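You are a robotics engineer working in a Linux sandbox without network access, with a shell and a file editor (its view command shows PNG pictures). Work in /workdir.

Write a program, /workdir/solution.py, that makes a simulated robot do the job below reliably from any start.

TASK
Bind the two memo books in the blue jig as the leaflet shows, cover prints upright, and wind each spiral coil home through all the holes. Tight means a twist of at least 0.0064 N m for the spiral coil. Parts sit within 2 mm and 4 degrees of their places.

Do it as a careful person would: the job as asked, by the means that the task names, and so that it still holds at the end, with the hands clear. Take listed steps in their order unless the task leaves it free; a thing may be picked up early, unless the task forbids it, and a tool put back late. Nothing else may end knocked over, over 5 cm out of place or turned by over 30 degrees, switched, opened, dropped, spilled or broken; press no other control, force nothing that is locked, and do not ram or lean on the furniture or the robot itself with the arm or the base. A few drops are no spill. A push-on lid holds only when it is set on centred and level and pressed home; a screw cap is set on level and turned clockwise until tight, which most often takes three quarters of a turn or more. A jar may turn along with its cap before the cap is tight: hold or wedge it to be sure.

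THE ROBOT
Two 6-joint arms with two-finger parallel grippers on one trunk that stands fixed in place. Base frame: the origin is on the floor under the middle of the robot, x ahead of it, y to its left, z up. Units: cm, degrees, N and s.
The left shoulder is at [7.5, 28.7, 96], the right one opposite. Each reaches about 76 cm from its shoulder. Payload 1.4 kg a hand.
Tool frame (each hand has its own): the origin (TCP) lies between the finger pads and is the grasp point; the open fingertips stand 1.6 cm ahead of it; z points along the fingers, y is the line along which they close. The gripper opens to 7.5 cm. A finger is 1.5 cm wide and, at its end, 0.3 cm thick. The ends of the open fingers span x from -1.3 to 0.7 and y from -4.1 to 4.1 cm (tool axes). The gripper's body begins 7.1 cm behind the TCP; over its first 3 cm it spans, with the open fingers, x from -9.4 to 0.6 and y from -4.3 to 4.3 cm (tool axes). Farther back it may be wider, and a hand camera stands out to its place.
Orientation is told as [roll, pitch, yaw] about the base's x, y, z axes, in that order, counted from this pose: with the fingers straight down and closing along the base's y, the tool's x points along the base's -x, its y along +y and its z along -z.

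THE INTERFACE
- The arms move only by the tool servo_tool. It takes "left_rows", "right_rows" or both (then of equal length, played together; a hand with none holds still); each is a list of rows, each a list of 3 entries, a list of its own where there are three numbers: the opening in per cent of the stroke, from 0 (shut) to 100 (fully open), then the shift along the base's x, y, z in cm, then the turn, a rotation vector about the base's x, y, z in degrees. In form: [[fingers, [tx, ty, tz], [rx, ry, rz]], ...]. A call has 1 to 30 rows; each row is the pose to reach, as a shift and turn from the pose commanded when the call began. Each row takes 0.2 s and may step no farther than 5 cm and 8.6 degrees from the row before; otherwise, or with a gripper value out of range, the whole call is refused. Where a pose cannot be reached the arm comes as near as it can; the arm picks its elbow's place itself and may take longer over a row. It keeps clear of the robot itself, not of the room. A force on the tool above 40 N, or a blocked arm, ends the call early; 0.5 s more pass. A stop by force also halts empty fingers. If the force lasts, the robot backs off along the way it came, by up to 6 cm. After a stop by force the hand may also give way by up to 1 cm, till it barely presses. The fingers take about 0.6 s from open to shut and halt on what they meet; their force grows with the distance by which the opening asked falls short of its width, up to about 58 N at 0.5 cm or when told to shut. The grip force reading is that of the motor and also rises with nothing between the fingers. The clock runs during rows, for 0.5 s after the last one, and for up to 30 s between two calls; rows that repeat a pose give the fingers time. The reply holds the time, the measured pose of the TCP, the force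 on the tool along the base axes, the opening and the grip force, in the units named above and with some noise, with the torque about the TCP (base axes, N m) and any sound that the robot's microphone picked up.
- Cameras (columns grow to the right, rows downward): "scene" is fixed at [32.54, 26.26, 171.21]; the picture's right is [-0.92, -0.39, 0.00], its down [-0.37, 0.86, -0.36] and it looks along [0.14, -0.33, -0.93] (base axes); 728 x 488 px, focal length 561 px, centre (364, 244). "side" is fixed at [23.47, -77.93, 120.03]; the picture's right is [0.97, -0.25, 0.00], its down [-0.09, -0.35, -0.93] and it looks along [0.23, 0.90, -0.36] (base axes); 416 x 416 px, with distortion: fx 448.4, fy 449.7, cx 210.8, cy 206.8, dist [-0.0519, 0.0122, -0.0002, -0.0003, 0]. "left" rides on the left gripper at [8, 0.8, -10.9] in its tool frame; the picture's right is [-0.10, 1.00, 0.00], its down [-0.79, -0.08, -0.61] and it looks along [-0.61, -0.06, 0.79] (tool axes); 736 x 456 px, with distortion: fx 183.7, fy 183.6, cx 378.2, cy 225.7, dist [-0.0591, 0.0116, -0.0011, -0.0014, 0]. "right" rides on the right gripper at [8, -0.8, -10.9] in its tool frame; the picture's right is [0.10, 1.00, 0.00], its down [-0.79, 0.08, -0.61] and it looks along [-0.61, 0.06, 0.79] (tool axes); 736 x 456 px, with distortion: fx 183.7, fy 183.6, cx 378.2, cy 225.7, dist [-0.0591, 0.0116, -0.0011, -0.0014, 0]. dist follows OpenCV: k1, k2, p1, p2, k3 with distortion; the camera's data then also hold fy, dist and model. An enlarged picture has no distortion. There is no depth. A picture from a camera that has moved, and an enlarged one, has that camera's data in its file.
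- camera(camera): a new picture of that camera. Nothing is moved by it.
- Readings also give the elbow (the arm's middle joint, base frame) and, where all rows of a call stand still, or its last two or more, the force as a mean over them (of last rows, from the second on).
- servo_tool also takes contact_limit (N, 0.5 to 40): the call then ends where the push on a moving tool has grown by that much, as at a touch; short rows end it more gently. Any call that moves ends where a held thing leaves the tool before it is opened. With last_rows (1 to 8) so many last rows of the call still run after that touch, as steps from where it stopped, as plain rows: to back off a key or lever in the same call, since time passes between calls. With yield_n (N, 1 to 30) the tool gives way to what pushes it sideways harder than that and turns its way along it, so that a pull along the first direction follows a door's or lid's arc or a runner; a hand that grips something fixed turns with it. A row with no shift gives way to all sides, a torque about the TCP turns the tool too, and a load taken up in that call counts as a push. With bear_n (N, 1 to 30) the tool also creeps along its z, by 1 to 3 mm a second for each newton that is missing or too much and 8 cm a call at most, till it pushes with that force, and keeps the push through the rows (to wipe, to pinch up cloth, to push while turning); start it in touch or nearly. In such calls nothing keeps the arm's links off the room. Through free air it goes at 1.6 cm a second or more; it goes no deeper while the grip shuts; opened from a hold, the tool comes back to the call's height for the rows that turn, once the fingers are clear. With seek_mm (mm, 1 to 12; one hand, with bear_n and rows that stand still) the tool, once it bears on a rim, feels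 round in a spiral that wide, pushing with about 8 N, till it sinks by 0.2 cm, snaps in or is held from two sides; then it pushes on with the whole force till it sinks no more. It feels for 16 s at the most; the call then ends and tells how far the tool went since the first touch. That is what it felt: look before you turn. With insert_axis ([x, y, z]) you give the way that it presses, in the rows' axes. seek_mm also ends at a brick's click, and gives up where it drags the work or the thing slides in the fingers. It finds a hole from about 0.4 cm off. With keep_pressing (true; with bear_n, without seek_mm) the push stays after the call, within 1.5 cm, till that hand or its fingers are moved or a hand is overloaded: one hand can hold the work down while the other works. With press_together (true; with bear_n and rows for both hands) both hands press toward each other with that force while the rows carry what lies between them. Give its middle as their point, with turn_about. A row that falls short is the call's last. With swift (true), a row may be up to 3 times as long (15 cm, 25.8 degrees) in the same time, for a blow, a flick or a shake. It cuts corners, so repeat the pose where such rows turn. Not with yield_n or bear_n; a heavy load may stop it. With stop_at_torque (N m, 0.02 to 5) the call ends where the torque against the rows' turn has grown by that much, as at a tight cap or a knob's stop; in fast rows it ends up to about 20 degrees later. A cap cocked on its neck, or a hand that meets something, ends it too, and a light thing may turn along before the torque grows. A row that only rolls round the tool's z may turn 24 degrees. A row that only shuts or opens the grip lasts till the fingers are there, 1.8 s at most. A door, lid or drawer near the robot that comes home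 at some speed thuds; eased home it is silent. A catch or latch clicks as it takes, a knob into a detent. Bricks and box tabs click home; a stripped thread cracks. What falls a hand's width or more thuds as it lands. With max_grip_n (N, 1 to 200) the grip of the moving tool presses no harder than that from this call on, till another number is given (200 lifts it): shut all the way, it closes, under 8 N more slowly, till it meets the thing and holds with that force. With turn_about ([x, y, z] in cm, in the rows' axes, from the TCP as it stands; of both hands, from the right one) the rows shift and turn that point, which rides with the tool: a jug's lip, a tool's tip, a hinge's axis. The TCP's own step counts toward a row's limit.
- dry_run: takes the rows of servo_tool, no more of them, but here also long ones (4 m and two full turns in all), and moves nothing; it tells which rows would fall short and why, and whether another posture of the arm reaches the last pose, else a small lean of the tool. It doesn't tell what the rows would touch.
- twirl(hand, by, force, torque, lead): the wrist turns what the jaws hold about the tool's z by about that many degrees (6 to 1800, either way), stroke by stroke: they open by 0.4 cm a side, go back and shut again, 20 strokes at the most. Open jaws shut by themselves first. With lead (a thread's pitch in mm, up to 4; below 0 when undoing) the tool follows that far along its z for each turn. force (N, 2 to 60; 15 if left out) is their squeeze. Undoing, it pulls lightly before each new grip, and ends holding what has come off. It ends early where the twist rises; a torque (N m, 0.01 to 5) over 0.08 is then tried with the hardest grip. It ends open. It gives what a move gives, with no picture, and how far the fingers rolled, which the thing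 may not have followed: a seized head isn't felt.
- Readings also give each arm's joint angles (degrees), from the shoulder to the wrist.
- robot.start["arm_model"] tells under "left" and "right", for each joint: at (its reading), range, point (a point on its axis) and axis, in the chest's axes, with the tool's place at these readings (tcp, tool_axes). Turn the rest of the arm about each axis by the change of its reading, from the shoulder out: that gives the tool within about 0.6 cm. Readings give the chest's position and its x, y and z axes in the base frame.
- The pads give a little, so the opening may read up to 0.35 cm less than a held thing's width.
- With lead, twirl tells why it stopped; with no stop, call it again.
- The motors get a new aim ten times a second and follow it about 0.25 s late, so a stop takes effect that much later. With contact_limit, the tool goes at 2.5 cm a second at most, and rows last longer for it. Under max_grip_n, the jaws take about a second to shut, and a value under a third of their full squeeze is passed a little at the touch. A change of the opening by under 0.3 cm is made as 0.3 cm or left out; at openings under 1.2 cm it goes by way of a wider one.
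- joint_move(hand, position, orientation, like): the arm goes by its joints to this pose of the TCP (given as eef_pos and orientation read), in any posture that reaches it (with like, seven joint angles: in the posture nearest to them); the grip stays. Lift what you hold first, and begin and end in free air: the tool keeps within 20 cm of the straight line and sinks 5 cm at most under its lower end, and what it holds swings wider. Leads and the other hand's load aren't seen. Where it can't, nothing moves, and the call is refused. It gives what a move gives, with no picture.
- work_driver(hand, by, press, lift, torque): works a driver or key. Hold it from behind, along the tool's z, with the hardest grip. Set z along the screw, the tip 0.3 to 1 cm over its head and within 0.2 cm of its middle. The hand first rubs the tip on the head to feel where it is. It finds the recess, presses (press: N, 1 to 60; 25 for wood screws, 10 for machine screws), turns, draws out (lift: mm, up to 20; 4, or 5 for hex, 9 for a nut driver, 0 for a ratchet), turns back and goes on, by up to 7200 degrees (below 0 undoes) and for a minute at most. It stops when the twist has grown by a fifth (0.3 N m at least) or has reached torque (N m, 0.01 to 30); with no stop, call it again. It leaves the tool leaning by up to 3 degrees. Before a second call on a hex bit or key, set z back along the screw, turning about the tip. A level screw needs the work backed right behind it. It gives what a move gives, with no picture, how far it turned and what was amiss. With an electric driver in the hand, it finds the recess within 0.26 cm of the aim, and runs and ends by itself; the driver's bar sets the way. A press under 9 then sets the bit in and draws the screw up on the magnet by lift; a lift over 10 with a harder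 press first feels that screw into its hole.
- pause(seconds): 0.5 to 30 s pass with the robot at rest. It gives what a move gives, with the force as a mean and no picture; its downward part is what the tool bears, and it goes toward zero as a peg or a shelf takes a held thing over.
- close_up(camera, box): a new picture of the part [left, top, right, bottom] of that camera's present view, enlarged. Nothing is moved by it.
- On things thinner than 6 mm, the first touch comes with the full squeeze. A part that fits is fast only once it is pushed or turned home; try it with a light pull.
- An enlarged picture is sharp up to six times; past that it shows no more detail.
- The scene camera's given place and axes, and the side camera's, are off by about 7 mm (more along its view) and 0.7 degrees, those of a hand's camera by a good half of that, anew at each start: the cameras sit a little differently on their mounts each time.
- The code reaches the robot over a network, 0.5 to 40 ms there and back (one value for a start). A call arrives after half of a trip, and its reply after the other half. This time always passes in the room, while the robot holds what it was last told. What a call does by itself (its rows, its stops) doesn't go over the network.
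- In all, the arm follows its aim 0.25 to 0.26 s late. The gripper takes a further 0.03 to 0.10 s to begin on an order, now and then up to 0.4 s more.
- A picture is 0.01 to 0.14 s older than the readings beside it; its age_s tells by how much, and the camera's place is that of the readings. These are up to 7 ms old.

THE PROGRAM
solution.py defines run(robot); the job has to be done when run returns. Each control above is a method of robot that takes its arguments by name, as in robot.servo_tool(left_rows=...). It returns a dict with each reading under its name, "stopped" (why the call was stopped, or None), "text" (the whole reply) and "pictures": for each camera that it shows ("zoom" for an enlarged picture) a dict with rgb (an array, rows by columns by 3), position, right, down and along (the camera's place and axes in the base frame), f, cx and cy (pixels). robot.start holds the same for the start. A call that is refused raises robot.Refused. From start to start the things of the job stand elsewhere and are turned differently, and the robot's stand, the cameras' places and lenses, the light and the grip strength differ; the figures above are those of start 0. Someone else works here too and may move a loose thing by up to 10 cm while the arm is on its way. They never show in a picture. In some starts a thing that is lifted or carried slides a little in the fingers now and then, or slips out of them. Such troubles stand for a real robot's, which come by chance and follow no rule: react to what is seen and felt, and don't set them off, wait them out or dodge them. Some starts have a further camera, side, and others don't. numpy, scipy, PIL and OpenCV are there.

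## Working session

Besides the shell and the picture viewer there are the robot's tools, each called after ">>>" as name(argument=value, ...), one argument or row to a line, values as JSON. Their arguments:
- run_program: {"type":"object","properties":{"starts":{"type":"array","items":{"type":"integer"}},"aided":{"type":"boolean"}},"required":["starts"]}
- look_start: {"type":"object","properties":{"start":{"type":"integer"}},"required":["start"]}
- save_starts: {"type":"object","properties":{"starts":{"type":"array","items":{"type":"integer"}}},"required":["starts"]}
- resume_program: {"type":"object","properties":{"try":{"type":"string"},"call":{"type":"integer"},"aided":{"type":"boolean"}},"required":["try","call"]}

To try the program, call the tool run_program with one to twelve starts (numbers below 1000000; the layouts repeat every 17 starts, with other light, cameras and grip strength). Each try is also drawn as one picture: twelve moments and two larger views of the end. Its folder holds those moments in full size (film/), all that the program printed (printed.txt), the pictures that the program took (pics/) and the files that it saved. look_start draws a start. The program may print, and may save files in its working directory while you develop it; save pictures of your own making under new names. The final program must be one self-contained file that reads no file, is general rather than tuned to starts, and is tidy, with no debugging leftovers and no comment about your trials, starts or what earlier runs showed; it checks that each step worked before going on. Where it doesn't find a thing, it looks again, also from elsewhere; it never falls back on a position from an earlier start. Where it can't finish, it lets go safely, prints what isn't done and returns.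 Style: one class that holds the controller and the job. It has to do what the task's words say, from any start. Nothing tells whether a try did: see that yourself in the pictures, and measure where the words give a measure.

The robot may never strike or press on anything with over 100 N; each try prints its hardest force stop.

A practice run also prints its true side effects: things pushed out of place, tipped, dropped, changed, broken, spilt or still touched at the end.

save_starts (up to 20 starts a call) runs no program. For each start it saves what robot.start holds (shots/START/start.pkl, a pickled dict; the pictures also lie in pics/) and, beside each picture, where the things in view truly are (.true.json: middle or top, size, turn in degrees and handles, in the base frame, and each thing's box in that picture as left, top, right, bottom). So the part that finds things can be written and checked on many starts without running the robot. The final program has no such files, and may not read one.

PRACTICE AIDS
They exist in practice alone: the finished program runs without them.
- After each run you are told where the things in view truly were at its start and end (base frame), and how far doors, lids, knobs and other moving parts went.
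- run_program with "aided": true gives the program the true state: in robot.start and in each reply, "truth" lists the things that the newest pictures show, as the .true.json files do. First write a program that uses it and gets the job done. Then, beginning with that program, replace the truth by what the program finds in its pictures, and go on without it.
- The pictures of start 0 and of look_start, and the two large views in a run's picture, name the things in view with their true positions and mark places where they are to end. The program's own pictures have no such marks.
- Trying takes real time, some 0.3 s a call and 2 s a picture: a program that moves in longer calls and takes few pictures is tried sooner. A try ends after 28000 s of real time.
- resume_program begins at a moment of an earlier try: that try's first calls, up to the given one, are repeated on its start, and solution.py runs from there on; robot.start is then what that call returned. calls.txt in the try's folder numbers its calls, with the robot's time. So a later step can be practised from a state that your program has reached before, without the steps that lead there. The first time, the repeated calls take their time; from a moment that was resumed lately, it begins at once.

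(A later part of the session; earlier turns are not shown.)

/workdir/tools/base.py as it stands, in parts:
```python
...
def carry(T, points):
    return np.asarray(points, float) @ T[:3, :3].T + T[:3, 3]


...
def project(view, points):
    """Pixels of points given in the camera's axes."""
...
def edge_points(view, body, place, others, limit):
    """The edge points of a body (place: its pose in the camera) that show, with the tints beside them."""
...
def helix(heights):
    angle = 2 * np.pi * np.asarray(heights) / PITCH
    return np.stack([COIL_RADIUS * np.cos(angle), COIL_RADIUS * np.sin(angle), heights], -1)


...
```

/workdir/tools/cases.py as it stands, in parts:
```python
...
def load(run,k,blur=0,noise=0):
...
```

>>> run_program(
  starts=[109,114,50,118,116,117,119,120],
)

```text
start 109: the program ran to its end; ended at 979 s after 477 calls; force stops 0; side effects: none; picture: runs/088_start109/film.png
truly, at the start (base frame, cm): back board middle [39.8, 31.9, 78.4], turned -101.0 degrees; squared block middle [36.3, 32.5, 78.4], turned -101.0 degrees; ruled block middle [32.7, 33.2, 78.4], turned -101.0 degrees; front cover middle [29.2, 33.9, 78.4], turned -101.0 degrees; back board middle [36.3, -14.9, 78.4], turned -126.0 degrees; squared block middle [33.4, -12.7, 78.4], turned -126.0 degrees; ruled block middle [30.5, -10.6, 78.4], turned -126.0 degrees; front cover middle [27.7, -8.5, 78.4], turned -126.0 degrees; spiral coil middle [35.3, 15.7, 80.1], turned -100.0 degrees; spiral coil middle [33.9, 7.8, 80.1], turned -100.0 degrees; sheet rack middle [34.5, 32.9, 75.3], turned -101.0 degrees; sheet rack middle [32.0, -11.7, 75.3], turned -126.0 degrees; peg board middle [34.6, 11.7, 76.1], turned -100.0 degrees; leaflet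 middle [67.1, 14.2, 87.3], turned -92.0 degrees
truly, at the end (base frame, cm): back board middle [47.4, 17.1, 79.3], turned -90.0 degrees; squared block middle [47.1, 17.0, 79.4], turned -90.0 degrees; ruled block middle [46.7, 17.0, 79.5], turned -90.0 degrees; front cover middle [46.4, 17.0, 79.6], turned -90.0 degrees; back board middle [47.4, 1.7, 79.3], turned -90.0 degrees; squared block middle [47.1, 1.6, 79.4], turned -90.0 degrees; ruled block middle [46.7, 1.6, 79.5], turned -90.0 degrees; front cover middle [46.4, 1.6, 79.6], turned -90.0 degrees; spiral coil middle [47.3, 23.3, 81.0], turned -73.0 degrees; spiral coil middle [47.3, 8.0, 81.0], turned -55.0 degrees; sheet rack middle [32.0, -11.7, 75.3], turned -127.0 degrees; sheet rack middle [34.6, 32.8, 75.3], turned -100.0 degrees; peg board middle [34.8, 11.5, 76.1], turned -100.0 degrees; leaflet middle [67.1, 14.2, 87.3], turned -92.0 degrees
Both books are bound.

start 114: the program ran to its end; ended at 975 s after 471 calls; force stops 0; side effects: none; picture: runs/088_start114/film.png
truly, at the start (base frame, cm): back board middle [39.5, 26.6, 78.4], turned -96.0 degrees; squared block middle [35.9, 27.0, 78.4], turned -96.0 degrees; ruled block middle [32.3, 27.4, 78.4], turned -96.0 degrees; front cover middle [28.7, 27.7, 78.4], turned -96.0 degrees; back board middle [39.7, -26.0, 78.4], turned -100.0 degrees; squared block middle [36.2, -25.4, 78.4], turned -100.0 degrees; ruled block middle [32.6, -24.8, 78.4], turned -100.0 degrees; front cover middle [29.1, -24.2, 78.4], turned -100.0 degrees; spiral coil middle [36.0, -4.1, 80.1], turned -67.0 degrees; spiral coil middle [39.2, -11.4, 80.1], turned -67.0 degrees; peg board middle [37.6, -7.7, 76.1], turned -67.0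 degrees; sheet rack middle [34.4, -25.1, 75.3], turned -100.0 degrees; sheet rack middle [34.1, 27.2, 75.3], turned -96.0 degrees; leaflet middle [64.6, 7.6, 87.3], turned -97.0 degrees
truly, at the end (base frame, cm): back board middle [47.4, 7.1, 79.3], turned -90.0 degrees; squared block middle [47.1, 7.0, 79.4], turned -90.0 degrees; ruled block middle [46.7, 7.0, 79.5], turned -90.0 degrees; front cover middle [46.4, 7.0, 79.6], turned -90.0 degrees; back board middle [47.4, -8.3, 79.3], turned -90.0 degrees; squared block middle [47.1, -8.4, 79.4], turned -90.0 degrees; ruled block middle [46.7, -8.4, 79.5], turned -90.0 degrees; front cover middle [46.4, -8.4, 79.6], turned -90.0 degrees; spiral coil middle [47.3, 13.3, 81.0], turned -51.0 degrees; spiral coil middle [47.3, -2.0, 81.0], turned -70.0 degrees; sheet rack middle [34.4, -25.1, 75.3], turned -101.0 degrees; sheet rack middle [34.3, 27.1, 75.3], turned -96.0 degrees; peg board middle [37.8, -7.8, 76.1], turned -66.0 degrees; leaflet middle [64.6, 7.6, 87.3], turned -97.0 degrees
Both books are bound.

start 50: the program ran to its end; ended at 1011 s after 484 calls; force stops 0; side effects: none; picture: runs/088_start50/film.png
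truly, at the start (base frame, cm): back board middle [43.5, 35.7, 78.4], turned -60.0 degrees; squared block middle [40.4, 33.8, 78.4], turned -60.0 degrees; ruled block middle [37.2, 32.0, 78.4], turned -60.0 degrees; front cover middle [34.1, 30.2, 78.4], turned -60.0 degrees; back board middle [40.2, -15.4, 78.4], turned -112.0 degrees; squared block middle [36.9, -14.0, 78.4], turned -112.0 degrees; ruled block middle [33.6, -12.7, 78.4], turned -112.0 degrees; front cover middle [30.2, -11.3, 78.4], turned -112.0 degrees; spiral coil middle [30.9, 18.9, 80.1], turned -56.0 degrees; spiral coil middle [35.3, 12.2, 80.1], turned -56.0 degrees; sheet rack middle [35.2, -13.4, 75.3], turned -112.0 degrees; peg board middle [33.1, 15.5, 76.1], turned -56.0 degrees; sheet rack middle [38.8, 32.9, 75.3], turned -60.0 degrees
truly, at the end (base frame, cm): back board middle [52.4, 17.1, 79.3], turned -90.0 degrees; squared block middle [52.1, 17.0, 79.4], turned -90.0 degrees; ruled block middle [51.7, 17.0, 79.5], turned -90.0 degrees; front cover middle [51.4, 17.0, 79.6], turned -90.0 degrees; back board middle [52.4, 1.7, 79.3], turned -90.0 degrees; squared block middle [52.1, 1.6, 79.4], turned -90.0 degrees; ruled block middle [51.7, 1.6, 79.5], turned -90.0 degrees; front cover middle [51.4, 1.6, 79.6], turned -90.0 degrees; spiral coil middle [52.3, 23.4, 81.0], turned -117.0 degrees; spiral coil middle [52.3, 8.0, 81.0], turned -84.0 degrees; sheet rack middle [35.2, -13.4, 75.3], turned -112.0 degrees; sheet rack middle [38.9, 32.9, 75.3], turned -59.0 degrees; peg board middle [33.4, 15.3, 76.1], turned -56.0 degrees; leaflet middle [70.0, 7.1, 87.3], turned -90.0 degrees; parts bin middle [12.0, 64.0, 109.3], turned 0.0 degrees
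Both books are bound.

start 118: the program ran to its end; ended at 993 s after 483 calls; force stops 0; side effects: none; picture: runs/088_start118/film.png
truly, at the start (base frame, cm): back board middle [43.5, 35.6, 78.4], turned -60.0 degrees; squared block middle [40.4, 33.8, 78.4], turned -60.0 degrees; ruled block middle [37.3, 32.0, 78.4], turned -60.0 degrees; front cover middle [34.1, 30.2, 78.4], turned -60.0 degrees; back board middle [40.2, -15.4, 78.4], turned -112.0 degrees; squared block middle [36.9, -14.0, 78.4], turned -112.0 degrees; ruled block middle [33.6, -12.7, 78.4], turned -112.0 degrees; front cover middle [30.2, -11.3, 78.4], turned -112.0 degrees; spiral coil middle [30.9, 18.9, 80.1], turned -56.0 degrees; spiral coil middle [35.3, 12.2, 80.1], turned -56.0 degrees; sheet rack middle [38.8, 32.9, 75.3], turned -60.0 degrees; sheet rack middle [35.2, -13.4, 75.3], turned -112.0 degrees; peg board middle [33.1, 15.5, 76.1], turned -56.0 degrees; parts bin middle [12.0, 64.0, 109.3], turned 0.0 degrees
truly, at the end (base frame, cm): back board middle [52.4, 17.1, 79.3], turned -90.0 degrees; squared block middle [52.1, 17.0, 79.4], turned -90.0 degrees; ruled block middle [51.7, 17.0, 79.5], turned -90.0 degrees; front cover middle [51.4, 17.0, 79.6], turned -90.0 degrees; back board middle [52.4, 1.7, 79.3], turned -90.0 degrees; squared block middle [52.1, 1.6, 79.4], turned -90.0 degrees; ruled block middle [51.7, 1.6, 79.5], turned -90.0 degrees; front cover middle [51.4, 1.6, 79.6], turned -90.0 degrees; spiral coil middle [52.3, 23.3, 81.0], turned -105.0 degrees; spiral coil middle [52.3, 8.0, 81.0], turned -85.0 degrees; sheet rack middle [35.0, -13.3, 75.3], turned -113.0 degrees; sheet rack middle [38.7, 32.8, 75.3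], turned -59.0 degrees; peg board middle [33.2, 15.5, 76.1], turned -56.0 degrees; leaflet middle [70.0, 7.1, 87.3], turned -90.0 degrees; parts bin middle [12.0, 64.0, 109.3], turned 0.0 degrees
Both books are bound.

start 116: the program ran to its end; ended at 977 s after 478 calls; force stops 0; side effects: none; picture: runs/088_start116/film.png
truly, at the start (base frame, cm): back board middle [45.4, 23.3, 78.4], turned -101.0 degrees; squared block middle [41.9, 23.9, 78.4], turned -101.0 degrees; ruled block middle [38.3, 24.6, 78.4], turned -101.0 degrees; front cover middle [34.8, 25.3, 78.4], turned -101.0 degrees; back board middle [45.1, -12.4, 78.4], turned -93.0 degrees; squared block middle [41.5, -12.2, 78.4], turned -93.0 degrees; ruled block middle [37.9, -12.0, 78.4], turned -93.0 degrees; front cover middle [34.3, -11.8, 78.4], turned -93.0 degrees; spiral coil middle [44.0, 7.1, 80.1], turned -99.0 degrees; spiral coil middle [42.7, -0.8, 80.1], turned -99.0 degrees; sheet rack middle [40.1, 24.3, 75.3], turned -101.0 degrees; peg board middle [43.4, 3.1, 76.1], turned -99.0 degrees; sheet rack middle [39.7, -12.2, 75.3], turned -93.0 degrees; type galley middle [41.5, -70.5, 74.4], turned -90.0 degrees; leaflet middle [68.9, 13.0, 87.3], turned -99.0 degrees
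truly, at the end (base frame, cm): back board middle [52.4, 12.0, 79.3], turned -90.0 degrees; squared block middle [52.1, 12.0, 79.4], turned -90.0 degrees; ruled block middle [51.7, 12.0, 79.5], turned -90.0 degrees; front cover middle [51.4, 12.0, 79.6], turned -90.0 degrees; back board middle [52.4, -3.3, 79.3], turned -90.0 degrees; squared block middle [52.1, -3.4, 79.4], turned -90.0 degrees; ruled block middle [51.7, -3.4, 79.5], turned -90.0 degrees; front cover middle [51.4, -3.4, 79.6], turned -90.0 degrees; spiral coil middle [52.3, 18.4, 81.0], turned -101.0 degrees; spiral coil middle [52.3, 3.0, 81.0], turned -102.0 degrees; sheet rack middle [39.6, -12.2, 75.3], turned -93.0 degrees; sheet rack middle [39.7, 24.3, 75.3], turned -99.0 degrees; peg board middle [43.4, 3.3, 76.1], turned -100.0 degrees; leaflet middle [68.9, 13.0, 87.3], turned -99.0 degrees; parts bin middle [12.0, 59.0, 109.3], turned 0.0 degrees
Both books are bound.

start 117: the program ran to its end; ended at 994 s after 485 calls; force stops 0; side effects: none; picture: runs/088_start117/film.png
truly, at the start (base frame, cm): back board middle [55.3, 24.1, 78.4], turned -65.0 degrees; squared block middle [52.0, 22.6, 78.4], turned -65.0 degrees; ruled block middle [48.8, 21.1, 78.4], turned -65.0 degrees; front cover middle [45.5, 19.6, 78.4], turned -65.0 degrees; back board middle [49.8, -17.4, 78.4], turned -81.0 degrees; squared block middle [46.2, -18.0, 78.4], turned -81.0 degrees; ruled block middle [42.7, -18.6, 78.4], turned -81.0 degrees; front cover middle [39.1, -19.1, 78.4], turned -81.0 degrees; spiral coil middle [41.6, 9.0, 80.1], turned -96.0 degrees; spiral coil middle [40.7, 1.1, 80.1], turned -96.0 degrees; sheet rack middle [50.4, 21.9, 75.3], turned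 -65.0 degrees; peg board middle [41.2, 5.0, 76.1], turned -96.0 degrees; parts bin middle [22.0, 54.0, 109.3], turned 0.0 degrees; sheet rack middle [44.4, -18.3, 75.3], turned -81.0 degrees
truly, at the end (base frame, cm): back board middle [62.4, 7.1, 79.3], turned -90.0 degrees; squared block middle [62.1, 7.0, 79.4], turned -90.0 degrees; ruled block middle [61.7, 7.0, 79.5], turned -90.0 degrees; front cover middle [61.4, 7.0, 79.6], turned -90.0 degrees; back board middle [62.4, -8.3, 79.3], turned -90.0 degrees; squared block middle [62.1, -8.4, 79.4], turned -90.0 degrees; ruled block middle [61.7, -8.4, 79.5], turned -90.0 degrees; front cover middle [61.4, -8.4, 79.6], turned -90.0 degrees; spiral coil middle [62.3, 13.4, 81.0], turned -52.0 degrees; spiral coil middle [62.3, -2.0, 81.0], turned -57.0 degrees; sheet rack middle [44.2, -18.3, 75.3], turned -80.0 degrees; peg board middle [41.2, 5.1, 76.1], turned -97.0 degrees; sheet rack middle [50.1, 21.7, 75.3], turned -65.0 degrees; leaflet middle [77.4, 6.4, 87.3], turned -81.0 degrees; parts bin middle [22.0, 54.0, 109.3], turned 0.0 degrees
Both books are bound.

start 119: the program ran to its end; ended at 1036 s after 508 calls; force stops 0; side effects: none; picture: runs/088_start119/film.png
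truly, at the start (base frame, cm): back board middle [53.2, 21.4, 78.4], turned -74.0 degrees; squared block middle [49.7, 20.4, 78.4], turned -74.0 degrees; ruled block middle [46.3, 19.4, 78.4], turned -74.0 degrees; front cover middle [42.8, 18.4, 78.4], turned -74.0 degrees; back board middle [50.0, -25.7, 78.4], turned -98.0 degrees; squared block middle [46.4, -25.2, 78.4], turned -98.0 degrees; ruled block middle [42.9, -24.7, 78.4], turned -98.0 degrees; front cover middle [39.3, -24.2, 78.4], turned -98.0 degrees; spiral coil middle [45.9, 0.1, 80.1], turned -77.0 degrees; spiral coil middle [47.7, -7.6, 80.1], turned -77.0 degrees; sheet rack middle [44.6, -25.0, 75.3], turned -98.0 degrees; peg board middle [46.8, -3.8, 76.1], turned -77.0 degrees; sheet rack middle [48.0, 19.9, 75.3], turned -74.0 degrees; parts bin middle [22.0, 54.0, 109.3], turned 0.0 degrees
truly, at the end (base frame, cm): back board middle [62.4, 7.1, 79.3], turned -90.0 degrees; squared block middle [62.1, 7.0, 79.4], turned -90.0 degrees; ruled block middle [61.7, 7.0, 79.5], turned -90.0 degrees; front cover middle [61.4, 7.0, 79.6], turned -90.0 degrees; back board middle [62.4, -8.4, 79.3], turned -90.0 degrees; squared block middle [62.1, -8.4, 79.4], turned -90.0 degrees; ruled block middle [61.7, -8.4, 79.5], turned -90.0 degrees; front cover middle [61.4, -8.3, 79.6], turned -90.0 degrees; spiral coil middle [62.3, 13.3, 81.0], turned -76.0 degrees; spiral coil middle [62.3, -2.0, 81.0], turned -46.0 degrees; sheet rack middle [47.7, 19.8, 75.3], turned -74.0 degrees; sheet rack middle [44.3, -24.9, 75.3], turned -99.0 degrees; peg board middle [46.9, -3.6, 76.1], turned -76.0 degrees; parts bin middle [22.0, 54.0, 109.3], turned 0.0 degrees; leaflet middle [80.5, 5.0, 87.3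], turned -91.0 degrees
Both books are bound.

start 120: the program ran to its end; ended at 1406 s after 665 calls; force stops 0; side effects: none; picture: runs/088_start120/film.png
truly, at the start (base frame, cm): back board middle [42.8, 25.0, 78.4], turned -96.0 degrees; squared block middle [39.3, 25.4, 78.4], turned -96.0 degrees; ruled block middle [35.7, 25.8, 78.4], turned -96.0 degrees; front cover middle [32.1, 26.2, 78.4], turned -96.0 degrees; back board middle [40.2, -16.8, 78.4], turned -93.0 degrees; squared block middle [36.6, -16.6, 78.4], turned -93.0 degrees; ruled block middle [33.0, -16.5, 78.4], turned -93.0 degrees; front cover middle [29.4, -16.3, 78.4], turned -93.0 degrees; spiral coil middle [36.4, 12.4, 80.1], turned -113.0 degrees; spiral coil middle [33.3, 5.0, 80.1], turned -113.0 degrees; sheet rack middle [37.5, 25.6, 75.3], turned -96.0 degrees; peg board middle [34.8, 8.7, 76.1], turned -113.0 degrees; sheet rack middle [34.8, -16.6, 75.3], turned -93.0 degrees; type galley middle [41.5, -70.5, 74.4], turned -90.0 degrees; parts bin middle [12.0, 59.0, 109.3], turned 0.0 degrees
truly, at the end (base frame, cm): back board middle [52.4, 12.1, 79.3], turned -90.0 degrees; squared block middle [52.1, 12.0, 79.4], turned -90.0 degrees; ruled block middle [51.7, 12.0, 79.5], turned -90.0 degrees; front cover middle [51.4, 12.0, 79.6], turned -90.0 degrees; back board middle [52.4, -3.3, 79.3], turned -90.0 degrees; squared block middle [52.1, -3.4, 79.4], turned -90.0 degrees; ruled block middle [51.7, -3.4, 79.5], turned -90.0 degrees; front cover middle [51.4, -3.4, 79.6], turned -90.0 degrees; spiral coil middle [52.3, 18.4, 81.0], turned -98.0 degrees; spiral coil middle [52.3, 3.0, 81.0], turned -87.0 degrees; sheet rack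 middle [34.9, -16.6, 75.3], turned -93.0 degrees; sheet rack middle [37.3, 25.6, 75.3], turned -96.0 degrees; peg board middle [35.0, 8.6, 76.1], turned -113.0 degrees; leaflet middle [66.7, -4.8, 87.3], turned -87.0 degrees; parts bin middle [12.0, 59.0, 109.3], turned 0.0 degrees
call 480 TROUBLE the coil doesn't catch in the right book
Setback: the coil doesn't catch in the right book.
call 585 TROUBLE the coil doesn't catch in the right book
Setback: the coil doesn't catch in the right book.
Both books are bound.
```

```bash
cd /workdir; for r in runs/088*; do echo $r $(grep -c '== try' $r/log.txt) tries, rakes $(grep -c '   rake' $r/log.txt), edges $(grep -c '   edge' $r/log.txt), BAD $(grep -c 'BAD' $r/log.txt), second $(grep -c 'second fit' $r/log.txt); done; grep -h '^   down' runs/088*/log.txt | tr -d '[]' | awk '{print $3, $4-$9, $5}' | python3 -c "
import sys,numpy as np
A=np.loadtxt(sys.stdin);print(A.mean(0),A.std(0),A.min(0),A.max(0))"; grep -h '^   error' runs/088*/log.txt | tr -d '[]' | awk '{print $4,$5,$6}' | python3 -c "
import sys,numpy as np
A=np.loadtxt(sys.stdin);print(len(A),A.mean(0),A.std(0),A.min(0),A.max(0))"; awk '/step binding the right/,0' runs/088_start120/log.txt | cut -c1-150 | head -150
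```

```text
runs/088_start109 8 tries, rakes 16, edges 6, BAD 9, second 0
runs/088_start114 8 tries, rakes 18, edges 6, BAD 6, second 0
runs/088_start116 8 tries, rakes 20, edges 6, BAD 5, second 0
runs/088_start117 8 tries, rakes 10, edges 6, BAD 6, second 0
runs/088_start118 8 tries, rakes 20, edges 6, BAD 7, second 0
runs/088_start119 8 tries, rakes 20, edges 6, BAD 7, second 0
runs/088_start120 8 tries, rakes 118, edges 18, BAD 31, second 2
runs/088_start50 8 tries, rakes 26, edges 6, BAD 7, second 0
[ 0.016875 -0.048125  0.523125] [0.03778537 0.05373183 0.30359242] [-0.06 -0.19  0.06] [0.12 0.1  1.26]
64 [ 0.01890625 -0.05109375 -0.0246875 ] [0.06118918 0.0463046  0.04311934] [-0.13 -0.22 -0.1 ] [0.2  0.07 0.09]
== step binding the right book call 381 t=733.5
   plan coil 1.36 ['left', 40, 3.2] -45 -15
   travel right room 10.5 need 2.0 0 0 q [ 20.52 -12.71 109.35  57.84  96.23   6.1 ]
   travel left room 1.35 need 1.27 0 4 q [ 40.58   4.21 139.08  -0.94  87.63  -3.44]
   fit208 l peg board [-0.2  -0.21 -0.08 -0.54  0.64 -0.92] sd [0.03 0.01 0.03 0.35 0.38 0.35] share 0.81 surprise 3 
   fit209 l peg board [-0.01  0.   -0.01 -0.05  0.12  0.03] sd [0.03 0.02 0.03 0.44 0.5  0.46] share 0.79 surprise 0 
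   fit210 l coil [-0.12 -0.04  0.38  0.   -0.37 -0.02] sd [0.05 0.03 0.03 0.27 0.38 4.47] share 0.79 surprise 2 
   fit211 l peg board [-0.01 -0.1   0.02 -0.11 -0.08 -0.01] sd [0.03 0.02 0.02 0.34 0.43 0.48] share 0.71 surprise 1 
   fit212 l coil [-0.06  0.03  0.03 -0.01 -0.23 -0.03] sd [0.04 0.02 0.01 0.34 0.44 4.47] share 0.72 surprise 1 
   fit213 l coil [-0.02  0.01  0.04  0.06 -0.26 -0.02] sd [0.02 0.01 0.01 0.19 0.24 4.45] share 0.83 surprise 1 
   width 1.71 foot -0.18
   fit214 l left load [ 0.1   0.05  0.03  0.26  0.07 -0.  ] sd [0.03 0.03 0.01 0.49 0.37 4.47] share 0.86 surprise 1 
   ends215 [-0.22 -0.2 ] score 306
   slid 0.1
== picked left call 394 t=753.9
   travel right room 11.33 need 2.0 0 0 q [ 20.5  -12.71 109.34  57.87  96.22   6.07]
   travel left room 1.71 need 1.56 0 4 q [28.53 67.31 20.   70.07 92.38 14.73]
   watch 0.02 [72, 12, 8]
   travel right room 5.69 need 2.0 0 0 q [ 14.36  24.92 109.34  -2.92  41.21 -37.18]
   fit216 r jig [ 0.14  0.04  0.18 -0.03 -0.56 -0.04] sd [0.01 0.04 0.03 0.08 0.24 0.06] share 0.72 surprise 1 
   fit217 r right sheet [ 0.04 -0.01  0.02  0.   -0.53 -0.23] sd [1.05 2.09 0.27 0.87 0.62 3.26] share 0.60 surprise 3 
   fit218 r jig [0. 0. 0. 0. 0. 0.] sd [4.47 4.47 4.47 4.47 4.47 4.47] share 0.00 surprise 0 BAD
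   fit219 r left load [ 0.11  0.13  0.27 -0.11 -0.13  0.14] sd [0.25 0.49 0.06 1.13 0.99 4.47] share 0.77 surprise 0 
   fit220 r left load [ 0.12  0.15  0.27 -0.13 -0.06  0.16] sd [0.25 0.5  0.06 1.13 0.99 4.47] share 0.80 surprise 0 BAD
   fit221 l right sheet [-0.09  0.38 -0.63  0.94  0.61  0.84] sd [0.23 0.14 0.17 1.   1.24 1.17] share 0.72 surprise 3 
   fit222 l left load [-0.   -0.01  0.01  0.1  -0.    0.  ] sd [0.04 0.05 0.01 0.77 0.56 4.47] share 0.75 surprise 0 
   fit223 r right sheet [ 0.02 -0.   -0.01 -0.   -0.17 -0.15] sd [1.09 2.19 0.29 0.94 0.78 3.39] share 0.61 surprise 1 
   fit224 r left load [-0.04 -0.04  0.08  0.16 -0.1   0.05] sd [1.17 2.25 0.35 3.73 3.59 4.47] share 0.22 surprise 1 BAD
   fit225 l left load [-0.01  0.01  0.   -0.19 -0.12 -0.  ] sd [0.03 0.03 0.01 0.51 0.37 4.47] share 0.85 surprise 0 
   ends226 [-0.21 -0.21] score 300
   edge 7.5 [0.06 0.17 1.69]
   second fit 0.15 0.64 0.99 [ 1.25 -0.39  0.72 -0.74 -1.48 -0.44]
   fit227 l right sheet [ 1.25 -0.39  0.72 -0.74 -1.48 -0.44] sd [0.22 0.07 0.17 0.32 1.18 0.46] share 0.99 surprise 17 
   fit228 l left load [ 0.01  0.01  0.   -0.11 -0.01 -0.  ] sd [0.05 0.04 0.02 0.43 0.33 4.46] share 0.83 surprise 0 
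   ends229 [-0.24 -0.2 ] score 110
   fit230 r right sheet [ 0.02 -0.01  0.04  0.09 -0.01  0.  ] sd [1.09 2.22 0.29 0.92 0.41 3.39] share 0.66 surprise 2 
   fit231 r left load [-0.19  0.06  0.09  0.14 -0.25  0.21] sd [0.67 1.28 0.06 4.07 3.05 4.47] share 0.12 surprise 4 BAD
   edge 7.76 [-0.15 -0.02  0.64]
   fit232 l right sheet [ 0.02  0.    0.01 -0.09  0.06 -0.14] sd [3.7  1.19 2.21 1.24 3.81 2.07] share 1.00 surprise 0 
   fit233 l left load [-0.    0.    0.01 -0.05  0.03 -0.  ] sd [0.04 0.03 0.02 0.37 0.29 4.46] share 0.85 surprise 0 
   ends234 [-0.23 -0.21] score 114
   fit235 r right sheet [ 0.02 -0.    0.04  0.04  0.01 -0.02] sd [1.1  2.23 0.29 0.92 0.41 3.39] share 0.66 surprise 2 
   fit236 r left load [-0.17  0.06  0.11  0.06 -0.2   0.11] sd [0.63 1.17 0.07 4.28 3.17 4.47] share 0.09 surprise 4 BAD
== hover left call 409 t=776.8
   rake 413 -0.3 [-0.11 -0.2   0.54] 
   rake 414 0.55 [-0.08 -0.15  0.54] 
   rake 415 -0.55 [-0.04 -0.25  0.59] 
   rake 416 0.8520661762761101 [0.02 0.12 0.52] 
   rake 417 -0.5676924392190146 [ 0.04 -0.14  0.63] 
   rake 418 0.9642716442942413 [0.12 0.2  0.53] 
   rake 419 -0.6672155051686667 [ 0.15 -0.09  0.59] 
   rake 420 1.0169535392070994 [0.41 0.49 0.56] 
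   rake 421 -0.7967975804976449 [0.51 0.04 0.61] 
   rake 422 0.8682943525122845 [0.52 0.32 0.53] 
   rake 423 -1.0197015637489861 [ 0.34 -0.64 -0.2 ] 
   edge 7.84 [ 0.33 -0.65  0.78]
   fit237 l right sheet [ 0.01 -0.08  0.11 -0.12 -0.06 -0.2 ] sd [3.68 1.1  2.3  1.18 3.92 1.88] share 1.00 surprise 1 
   fit238 l left load [-0.    0.    0.02  0.15  0.34 -0.  ] sd [0.06 0.04 0.02 0.41 0.35 4.46] share 0.85 surprise 1 
   ends239 [-0.26 -0.21] score 99
   fit240 r right sheet [-0.02  0.01  0.02  0.09  0.26  0.17] sd [1.09 2.29 0.28 0.89 0.39 3.39] share 0.67 surprise 2 
   fit241 r left load [-0.16  0.06  0.1   0.03 -0.2   0.06] sd [0.5  0.92 0.06 4.01 2.43 4.47] share 0.14 surprise 3 BAD
   rake 430 -0.33999999999999997 [-0.18 -0.26  0.46] 
   rake 431 0.55 [-0.07  0.05  0.45] 
   rake 432 -0.55 [-0.02 -0.06  0.53] 
   rake 433 0.7107609910774312 [0.02 0.06 0.44] 
   rake 434 -0.7040019463769732 [0.11 0.02 0.51] 
   rake 435 0.8656604169812862 [0.17 0.03 0.46] 
   rake 436 -0.9115310582852029 [ 0.37 -0.11  0.55] 
   rake 437 1.0427783883286974 [0.41 0.52 0.49] 
   rake 438 -1.0280856676686687 [ 0.42 -0.25  0.53] 
   rake 439 0.871476626562056 [0.54 0.43 0.48] 
   rake 440 -1.0468794915859962 [ 0.33 -0.61 -0.45] 
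   edge 7.66 [ 0.38 -0.67  0.66]
   fit242 l right sheet [-0.04 -0.03 -0.05  0.05  0.01  0.05] sd [3.68 1.1  2.29 1.19 3.9  1.92] share 1.00 surprise 1 
   fit243 l left load [ 0.02 -0.    0.01  0.26  0.64 -0.  ] sd [0.06 0.04 0.02 0.42 0.35 4.46] share 0.80 surprise 1 
   ends244 [-0.26 -0.22] score 97
   fit245 r right sheet [-0.1   0.1  -0.02 -0.02 -0.37  0.02] sd [1.09 2.34 0.28 0.87 0.42 3.34] share 0.65 surprise 6 
   fit246 r left load [-0.08  0.04  0.06 -0.01 -0.11  0.02] sd [0.51 0.92 0.05 3.62 2.42 4.47] share 0.14 surprise 1 BAD
   rake 447 -0.54 [-0.2  -0.31  0.44] 
   rake 448 0.55 [-0.1  -0.31  0.42] 
   rake 449 -0.55 [-0.09 -0.37  0.53] 
   rake 450 0.9599882329827306 [-0.01 -0.08  0.44] 
   rake 451 -0.4890921977378908 [-0.02 -0.32  0.52] 
   rake 452 1.1 [0.18 0.12 0.45] 
   rake 453 -0.4615074462122484 [ 0.14 -0.1   0.52] 
   rake 454 1.1 [0.3  0.33 0.45] 
   rake 455 -0.5845244598434332 [0.5  0.25 0.54] 
   rake 456 1.0681918974451752 [0.61 0.37 0.44] 
   rake 457 -0.9556227786908825 [ 0.49 -0.57 -0.08] 
   edge 7.82 [ 0.44 -0.61  0.87]
   fit247 l right sheet [ 0.05  0.02  0.07 -0.09  0.01 -0.16] sd [3.7  1.09 2.26 1.16 3.91 1.9 ] share 1.00 surprise 1 
   fit248 l left load [ 0.03 -0.01  0.01  0.42  1.01 -0.  ] sd [0.06 0.04 0.02 0.43 0.37 4.46] share 0.79 surprise 3 
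   ends249 [-0.3  -0.22] score 94
   fit250 r right sheet [ 0.05 -0.06  0.02 -0.03  0.35  0.02] sd [1.09 2.32 0.27 0.82 0.39 3.38] share 0.69 surprise 3 
   fit251 r left load [-0.17  0.07  0.13 -0.01 -0.2   0.03] sd [0.53 0.99 0.05 4.02 2.41 4.47] share 0.14 surprise 3 BAD
   rake 464 -0.5800000000000001 [-0.13 -0.36  0.45] 
   rake 465 0.55 [-0.05 -0.24  0.4 ] 
   rake 466 -0.55 [-0.06 -0.39  0.47] 
   rake 467 0.9148044337346988 [-0.   -0.06  0.39] 
   rake 468 -0.4749440381695969 [-0.02 -0.34  0.45] 
   rake 469 1.1 [ 0.06 -0.02  0.4 ] 
   rake 470 -0.4349345924283107 [ 0.08 -0.28  0.46] 
   rake 471 1.1 [0.2  0.   0.37] 
   rake 472 -0.4373847026935599 [ 0.17 -0.19  0.46] 
   rake 473 1.1 [0.42 0.26 0.38] 
   rake 474 -0.49732416119604805 [0.44 0.09 0.44] 
   rake 475 1.1 [0.67 0.58 0.37] 
   rake 476 -0.7538436436600893 [ 0.5  -0.35 -0.74] 
   edge 7.74 [ 0.52 -0.37  0.75]
   fit252 l right sheet [ 0.   -0.01  0.01 -0.03  0.05 -0.15] sd [3.7  1.19 2.21 1.23 3.81 2.07] share 1.00 surprise 0 
   fit253 l left load [ 0.03 -0.01  0.01  0.7   1.48  0.  ] sd [0.05 0.03 0.02 0.43 0.36 4.46] share 0.84 surprise 7 
   ends254 [-0.9  -0.29] score 105
   fit255 r right sheet [-0.04  0.02 -0.    0.03  0.28  0.17] sd [1.09 2.34 0.26 0.8  0.38 3.38] share 0.67 surprise 2 
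   fit256 r left load [-0.17  0.07  0.13 -0.03 -0.13  0.01] sd [0.56 0.98 0.07 4.42 3.72 4.47] share 0.11 surprise 3 BAD
   TROUBLE the coil doesn't catch in the right book
   travel left room 3.07 need 2.0 0 0 q [ 15.09 -19.43 118.18  49.33  74.88 -21.52]
   travel right room 7.92 need 2.0 0 0 q [ 35.91 -13.5  114.12  41.67  88.27  -7.62]
   travel right room 10.42 need 2.0 0 0 q [ 20.47 -12.8  109.46  57.84  96.22   6.07]
   travel left room 2.19 need 2.0 0 0 q [28.62 57.57 40.38 54.71 93.21 13.94]
   watch 0.01 [72, 12, 8]
   travel right room 4.95 need 2.0 0 0 q [ 14.49  24.64 109.37  -3.06  41.29 -37.15]
   fit257 r jig [ 0.13 -0.07 -0.07 -0.05 -0.15 -0.2 ] sd [0.01 0.04 0.03 0.08 0.27 0.06] share 0.71 surprise 5 
   fit258 r right sheet [ 0.02 -0.   -0.02 -0.    0.12 -0.02] sd [0.97 1.98 0.33 1.06 0.68 3.07] share 0.59 surprise 1 
   fit259 r jig [0. 0. 0. 0. 0. 0.] sd [4.47 4.47 4.47 4.47 4.47 4.47] share 0.00 surprise 0 BAD
   fit260 r left load [-0.29  0.15 -0.1  -0.11  0.32  0.03] sd [0.68 1.24 0.09 2.73 4.04 4.47] share 0.15 surprise 6 BAD
   fit261 r left load [-0.31  0.17 -0.09 -0.26  0.4   0.01] sd [0.67 1.24 0.09 2.73 4.01 4.47] share 0.15 surprise 4 BAD
   fit262 r jig [0. 0. 0. 0. 0. 0.] sd [4.47 4.47 4.47 4.47 4.47 4.47] share 0.00 surprise 0 BAD
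   fit263 r left load [-0.33  0.19 -0.09 -0.23  0.55  0.01] sd [0.69 1.26 0.09 2.83 4.14 4.47] share 0.13 surprise 4 BAD
   fit264 r left load [-0.05  0.03  0.12  0.01 -0.16  0.01] sd [0.45 0.84 0.07 2.86 2.53 4.47] share 0.16 surprise 0 BAD
   fit265 r jig [0. 0. 0. 0. 0. 0.] sd [4.47 4.47 4.47 4.47 4.47 4.47] share 0.00 surprise 0 BAD
   fit266 r left load [-0.33  0.16 -0.09  0.06  0.81  0.  ] sd [0.67 1.16 0.09 2.59 3.8  4.47] share 0.11 surprise 3 BAD
   fit267 r left load [ 0.03 -0.14  0.06  0.44 -1.35  0.01] sd [0.52 0.87 0.07 3.25 3.18 4.47] share 0.13 surprise 1 BAD
   second fit 0.15 0.22 0.67 [-0.44 -0.2   0.04 -0.05 -0.1  -0.72]
   fit268 l jig [-0.44 -0.2   0.04 -0.05 -0.1  -0.72] sd [1.24 1.84 2.02 3.87 3.25 3.43] share 0.67 surprise 19 
   fit269 l left load [-0.01 -0.02  0.01  0.68  0.73  0.01] sd [0.03 0.03 0.01 0.57 0.43 4.47] share 0.81 surprise 0 
   fit270 l left load [-0.01 -0.02  0.01  0.73  0.75  0.01] sd [0.03 0.03 0.01 0.57 0.43 4.47] share 0.82 surprise 0 BAD
   fit271 l right sheet [ 0.05 -0.14  0.06 -0.19  0.23  0.04] sd [0.31 0.18 0.19 1.17 1.39 1.54] share 0.76 surprise 9 
   fit272 l left load [ 0.   -0.    0.    0.12  0.08  0.  ] sd [0.04 0.04 0.01 0.71 0.53 4.47] share 0.77 surprise 0 
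   fit273 r right sheet [-0.02  0.01 -0.04 -0.    0.05 -0.03] sd [1.03 2.09 0.35 1.13 0.81 3.23] share 0.60 surprise 2 
   fit274 r left load [-0.03  0.03 -0.01 -0.03  0.09  0.05] sd [0.91 1.55 0.11 3.   3.56 4.47] share 0.28 surprise 1 BAD
   fit275 l left load [-0.    0.   -0.   -0.01  0.04 -0.  ] sd [0.02 0.03 0.01 0.5  0.37 4.47] share 0.85 surprise 0 
   ends276 [-0.22 -0.22] score 294
   edge 7.86 [0.06 0.05 1.59]
   fit277 l right sheet [ 0.24  0.44  0.01 -0.02  0.03  0.46] sd [3.76 1.08 2.18 1.15 3.87 2.01] share 1.00 surprise 6 
   fit278 l left load [ 0.    0.01 -0.   -0.19 -0.02 -0.  ] sd [0.06 0.04 0.02 0.45 0.39 4.46] share 0.81 surprise 0 
   ends279 [-0.31 -0.22] score 105
   fit280 r right sheet [0.04 0.   0.11 0.07 0.09 0.01] sd [1.07 2.21 0.37 1.17 0.45 3.33] share 0.68 surprise 2 
   fit281 r left load [-0.04  0.02  0.01 -0.02  0.06  0.03] sd [0.75 1.12 0.04 4.23 4.21 4.47] share 0.08 surprise 0 BAD
   edge 7.78 [-0.08 -0.26  0.58]
   fit282 l right sheet [ 0.02 -0.01  0.08 -0.04 -0.04 -0.05] sd [3.86 1.18 1.92 1.14 3.71 2.3 ] share 1.00 surprise 1 
```

```bash
cd /workdir; cat tools/fm.py; python3 tools/fm.py 088_start120 3 0.85 217 219 221 224 227 231
```

```text
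import sys,glob,cv2,numpy as np
# fm.py run cols scale pattern|numbers...
run=sorted(glob.glob(f'/workdir/runs/{sys.argv[1]}*'))[0];cols=int(sys.argv[2]);sc=float(sys.argv[3]);fs=[]
for a in sys.argv[4:]:
    if a.replace('-','').isdigit():
        r=[int(v) for v in a.split('-')];fs+=[f'{run}/fit{k:03d}.jpg' for k in range(r[0],r[-1]+1)]
    else:fs+=sorted(glob.glob(f'{run}/{a}'))
M=[]
for f in fs:
    im=cv2.imread(f)
    if im is None:continue
    k=min(736/im.shape[1],456/im.shape[0])*sc;im=cv2.resize(im,None,fx=k,fy=k,interpolation=cv2.INTER_AREA)
    m=np.zeros((int(456*sc)+2,int(736*sc)+2,3),'u1');m[:im.shape[0],:im.shape[1]]=im;M.append(m)
M+=[M[0]*0]*(-len(M)%cols)
cv2.imwrite('/workdir/v/a.png',np.vstack([np.hstack(M[i:i+cols]) for i in range(0,len(M),cols)]))
```

View /workdir/v/a.png

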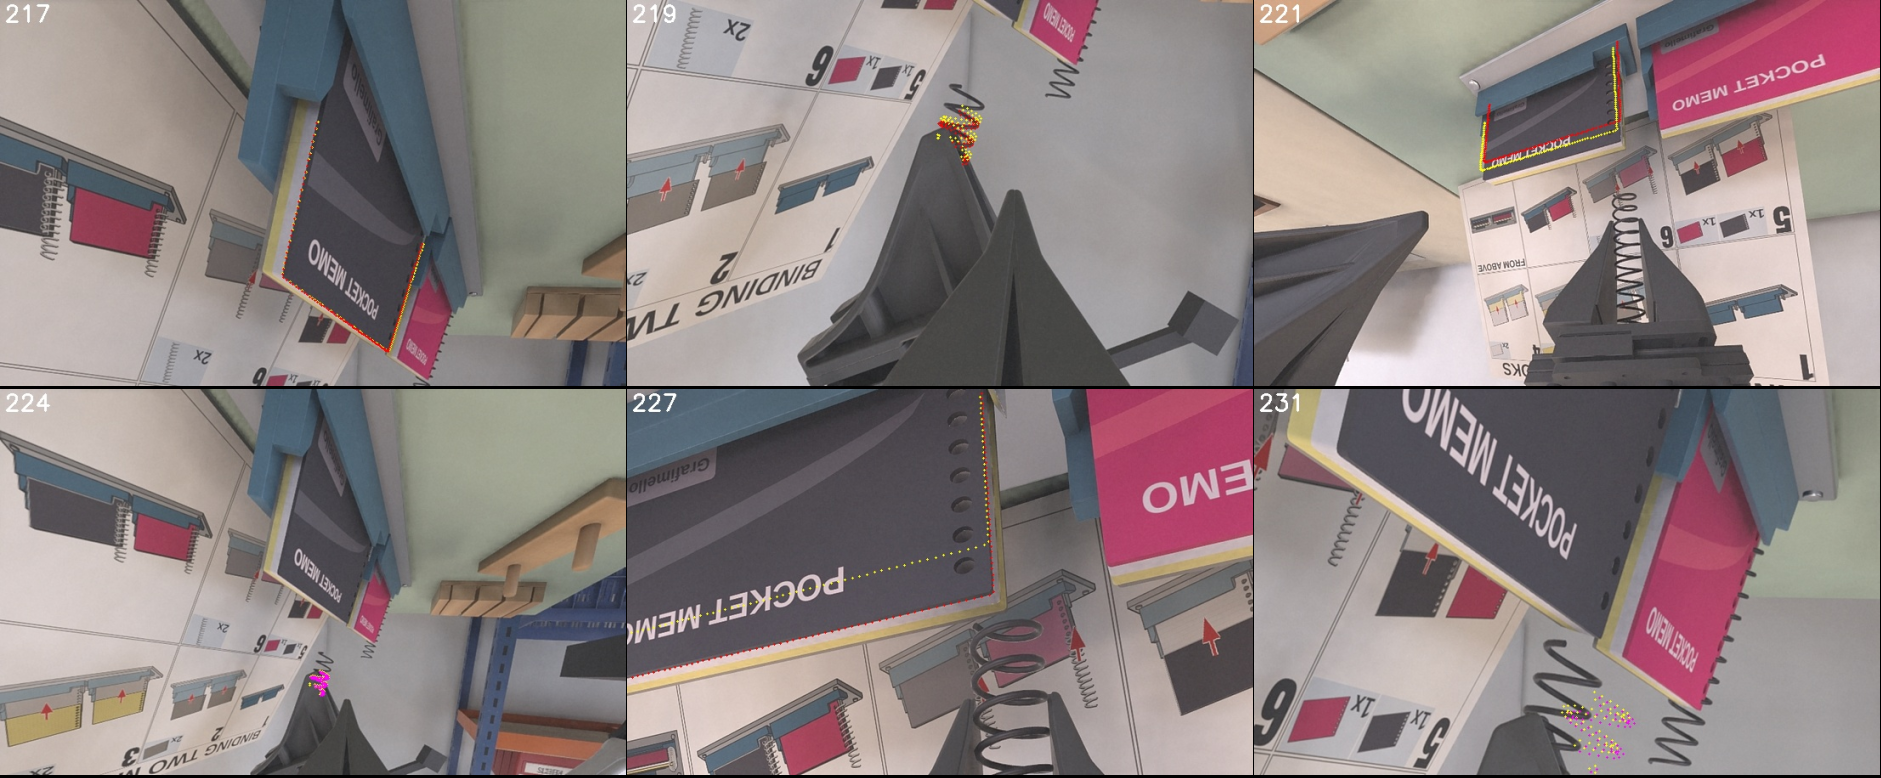

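```bash
cd /workdir/tools; export OMP_NUM_THREADS=1 OPENBLAS_NUM_THREADS=1
python3 - <<'EOF'
from cases import *
ims=[]
for k,crop in((219,(330,70,460,220)),(221,(250,30,480,240))):
    c=load('088_start120',k);S=900//(crop[3]-crop[1])
    print(np.sqrt(np.diag(c.search)))
    im=cv2.resize(((c.view.rgb/255.)**.7*255).astype('u1'),None,fx=S,fy=S,interpolation=cv2.INTER_CUBIC)
    for T,col in((c.T0,(255,255,0)),(c.T,(255,0,0))):
        if k==219:P=project(c.view,carry(T,helix(np.arange(c.body.foot,c.body.foot+2,.02))))
        else:P=base.edge_points(c.view,c.body,T,c.hiding,90)[1]
        for u,w in P:cv2.circle(im,(int(S*(u+.5)),int(S*(w+.5))),2,col,-1)
    im=im[crop[1]*S:crop[3]*S,crop[0]*S:crop[2]*S];o=np.zeros((900,im.shape[1],3),'u1');o[:len(im)]=im;ims.append(o)
cv2.imwrite('/workdir/v/a.png',np.hstack(ims)[...,::-1])
EOF
```

```text
[0.39 0.47 0.56 1.48 1.48 0.79]
[0.26 0.44 0.15 0.62 0.62 0.76]
```

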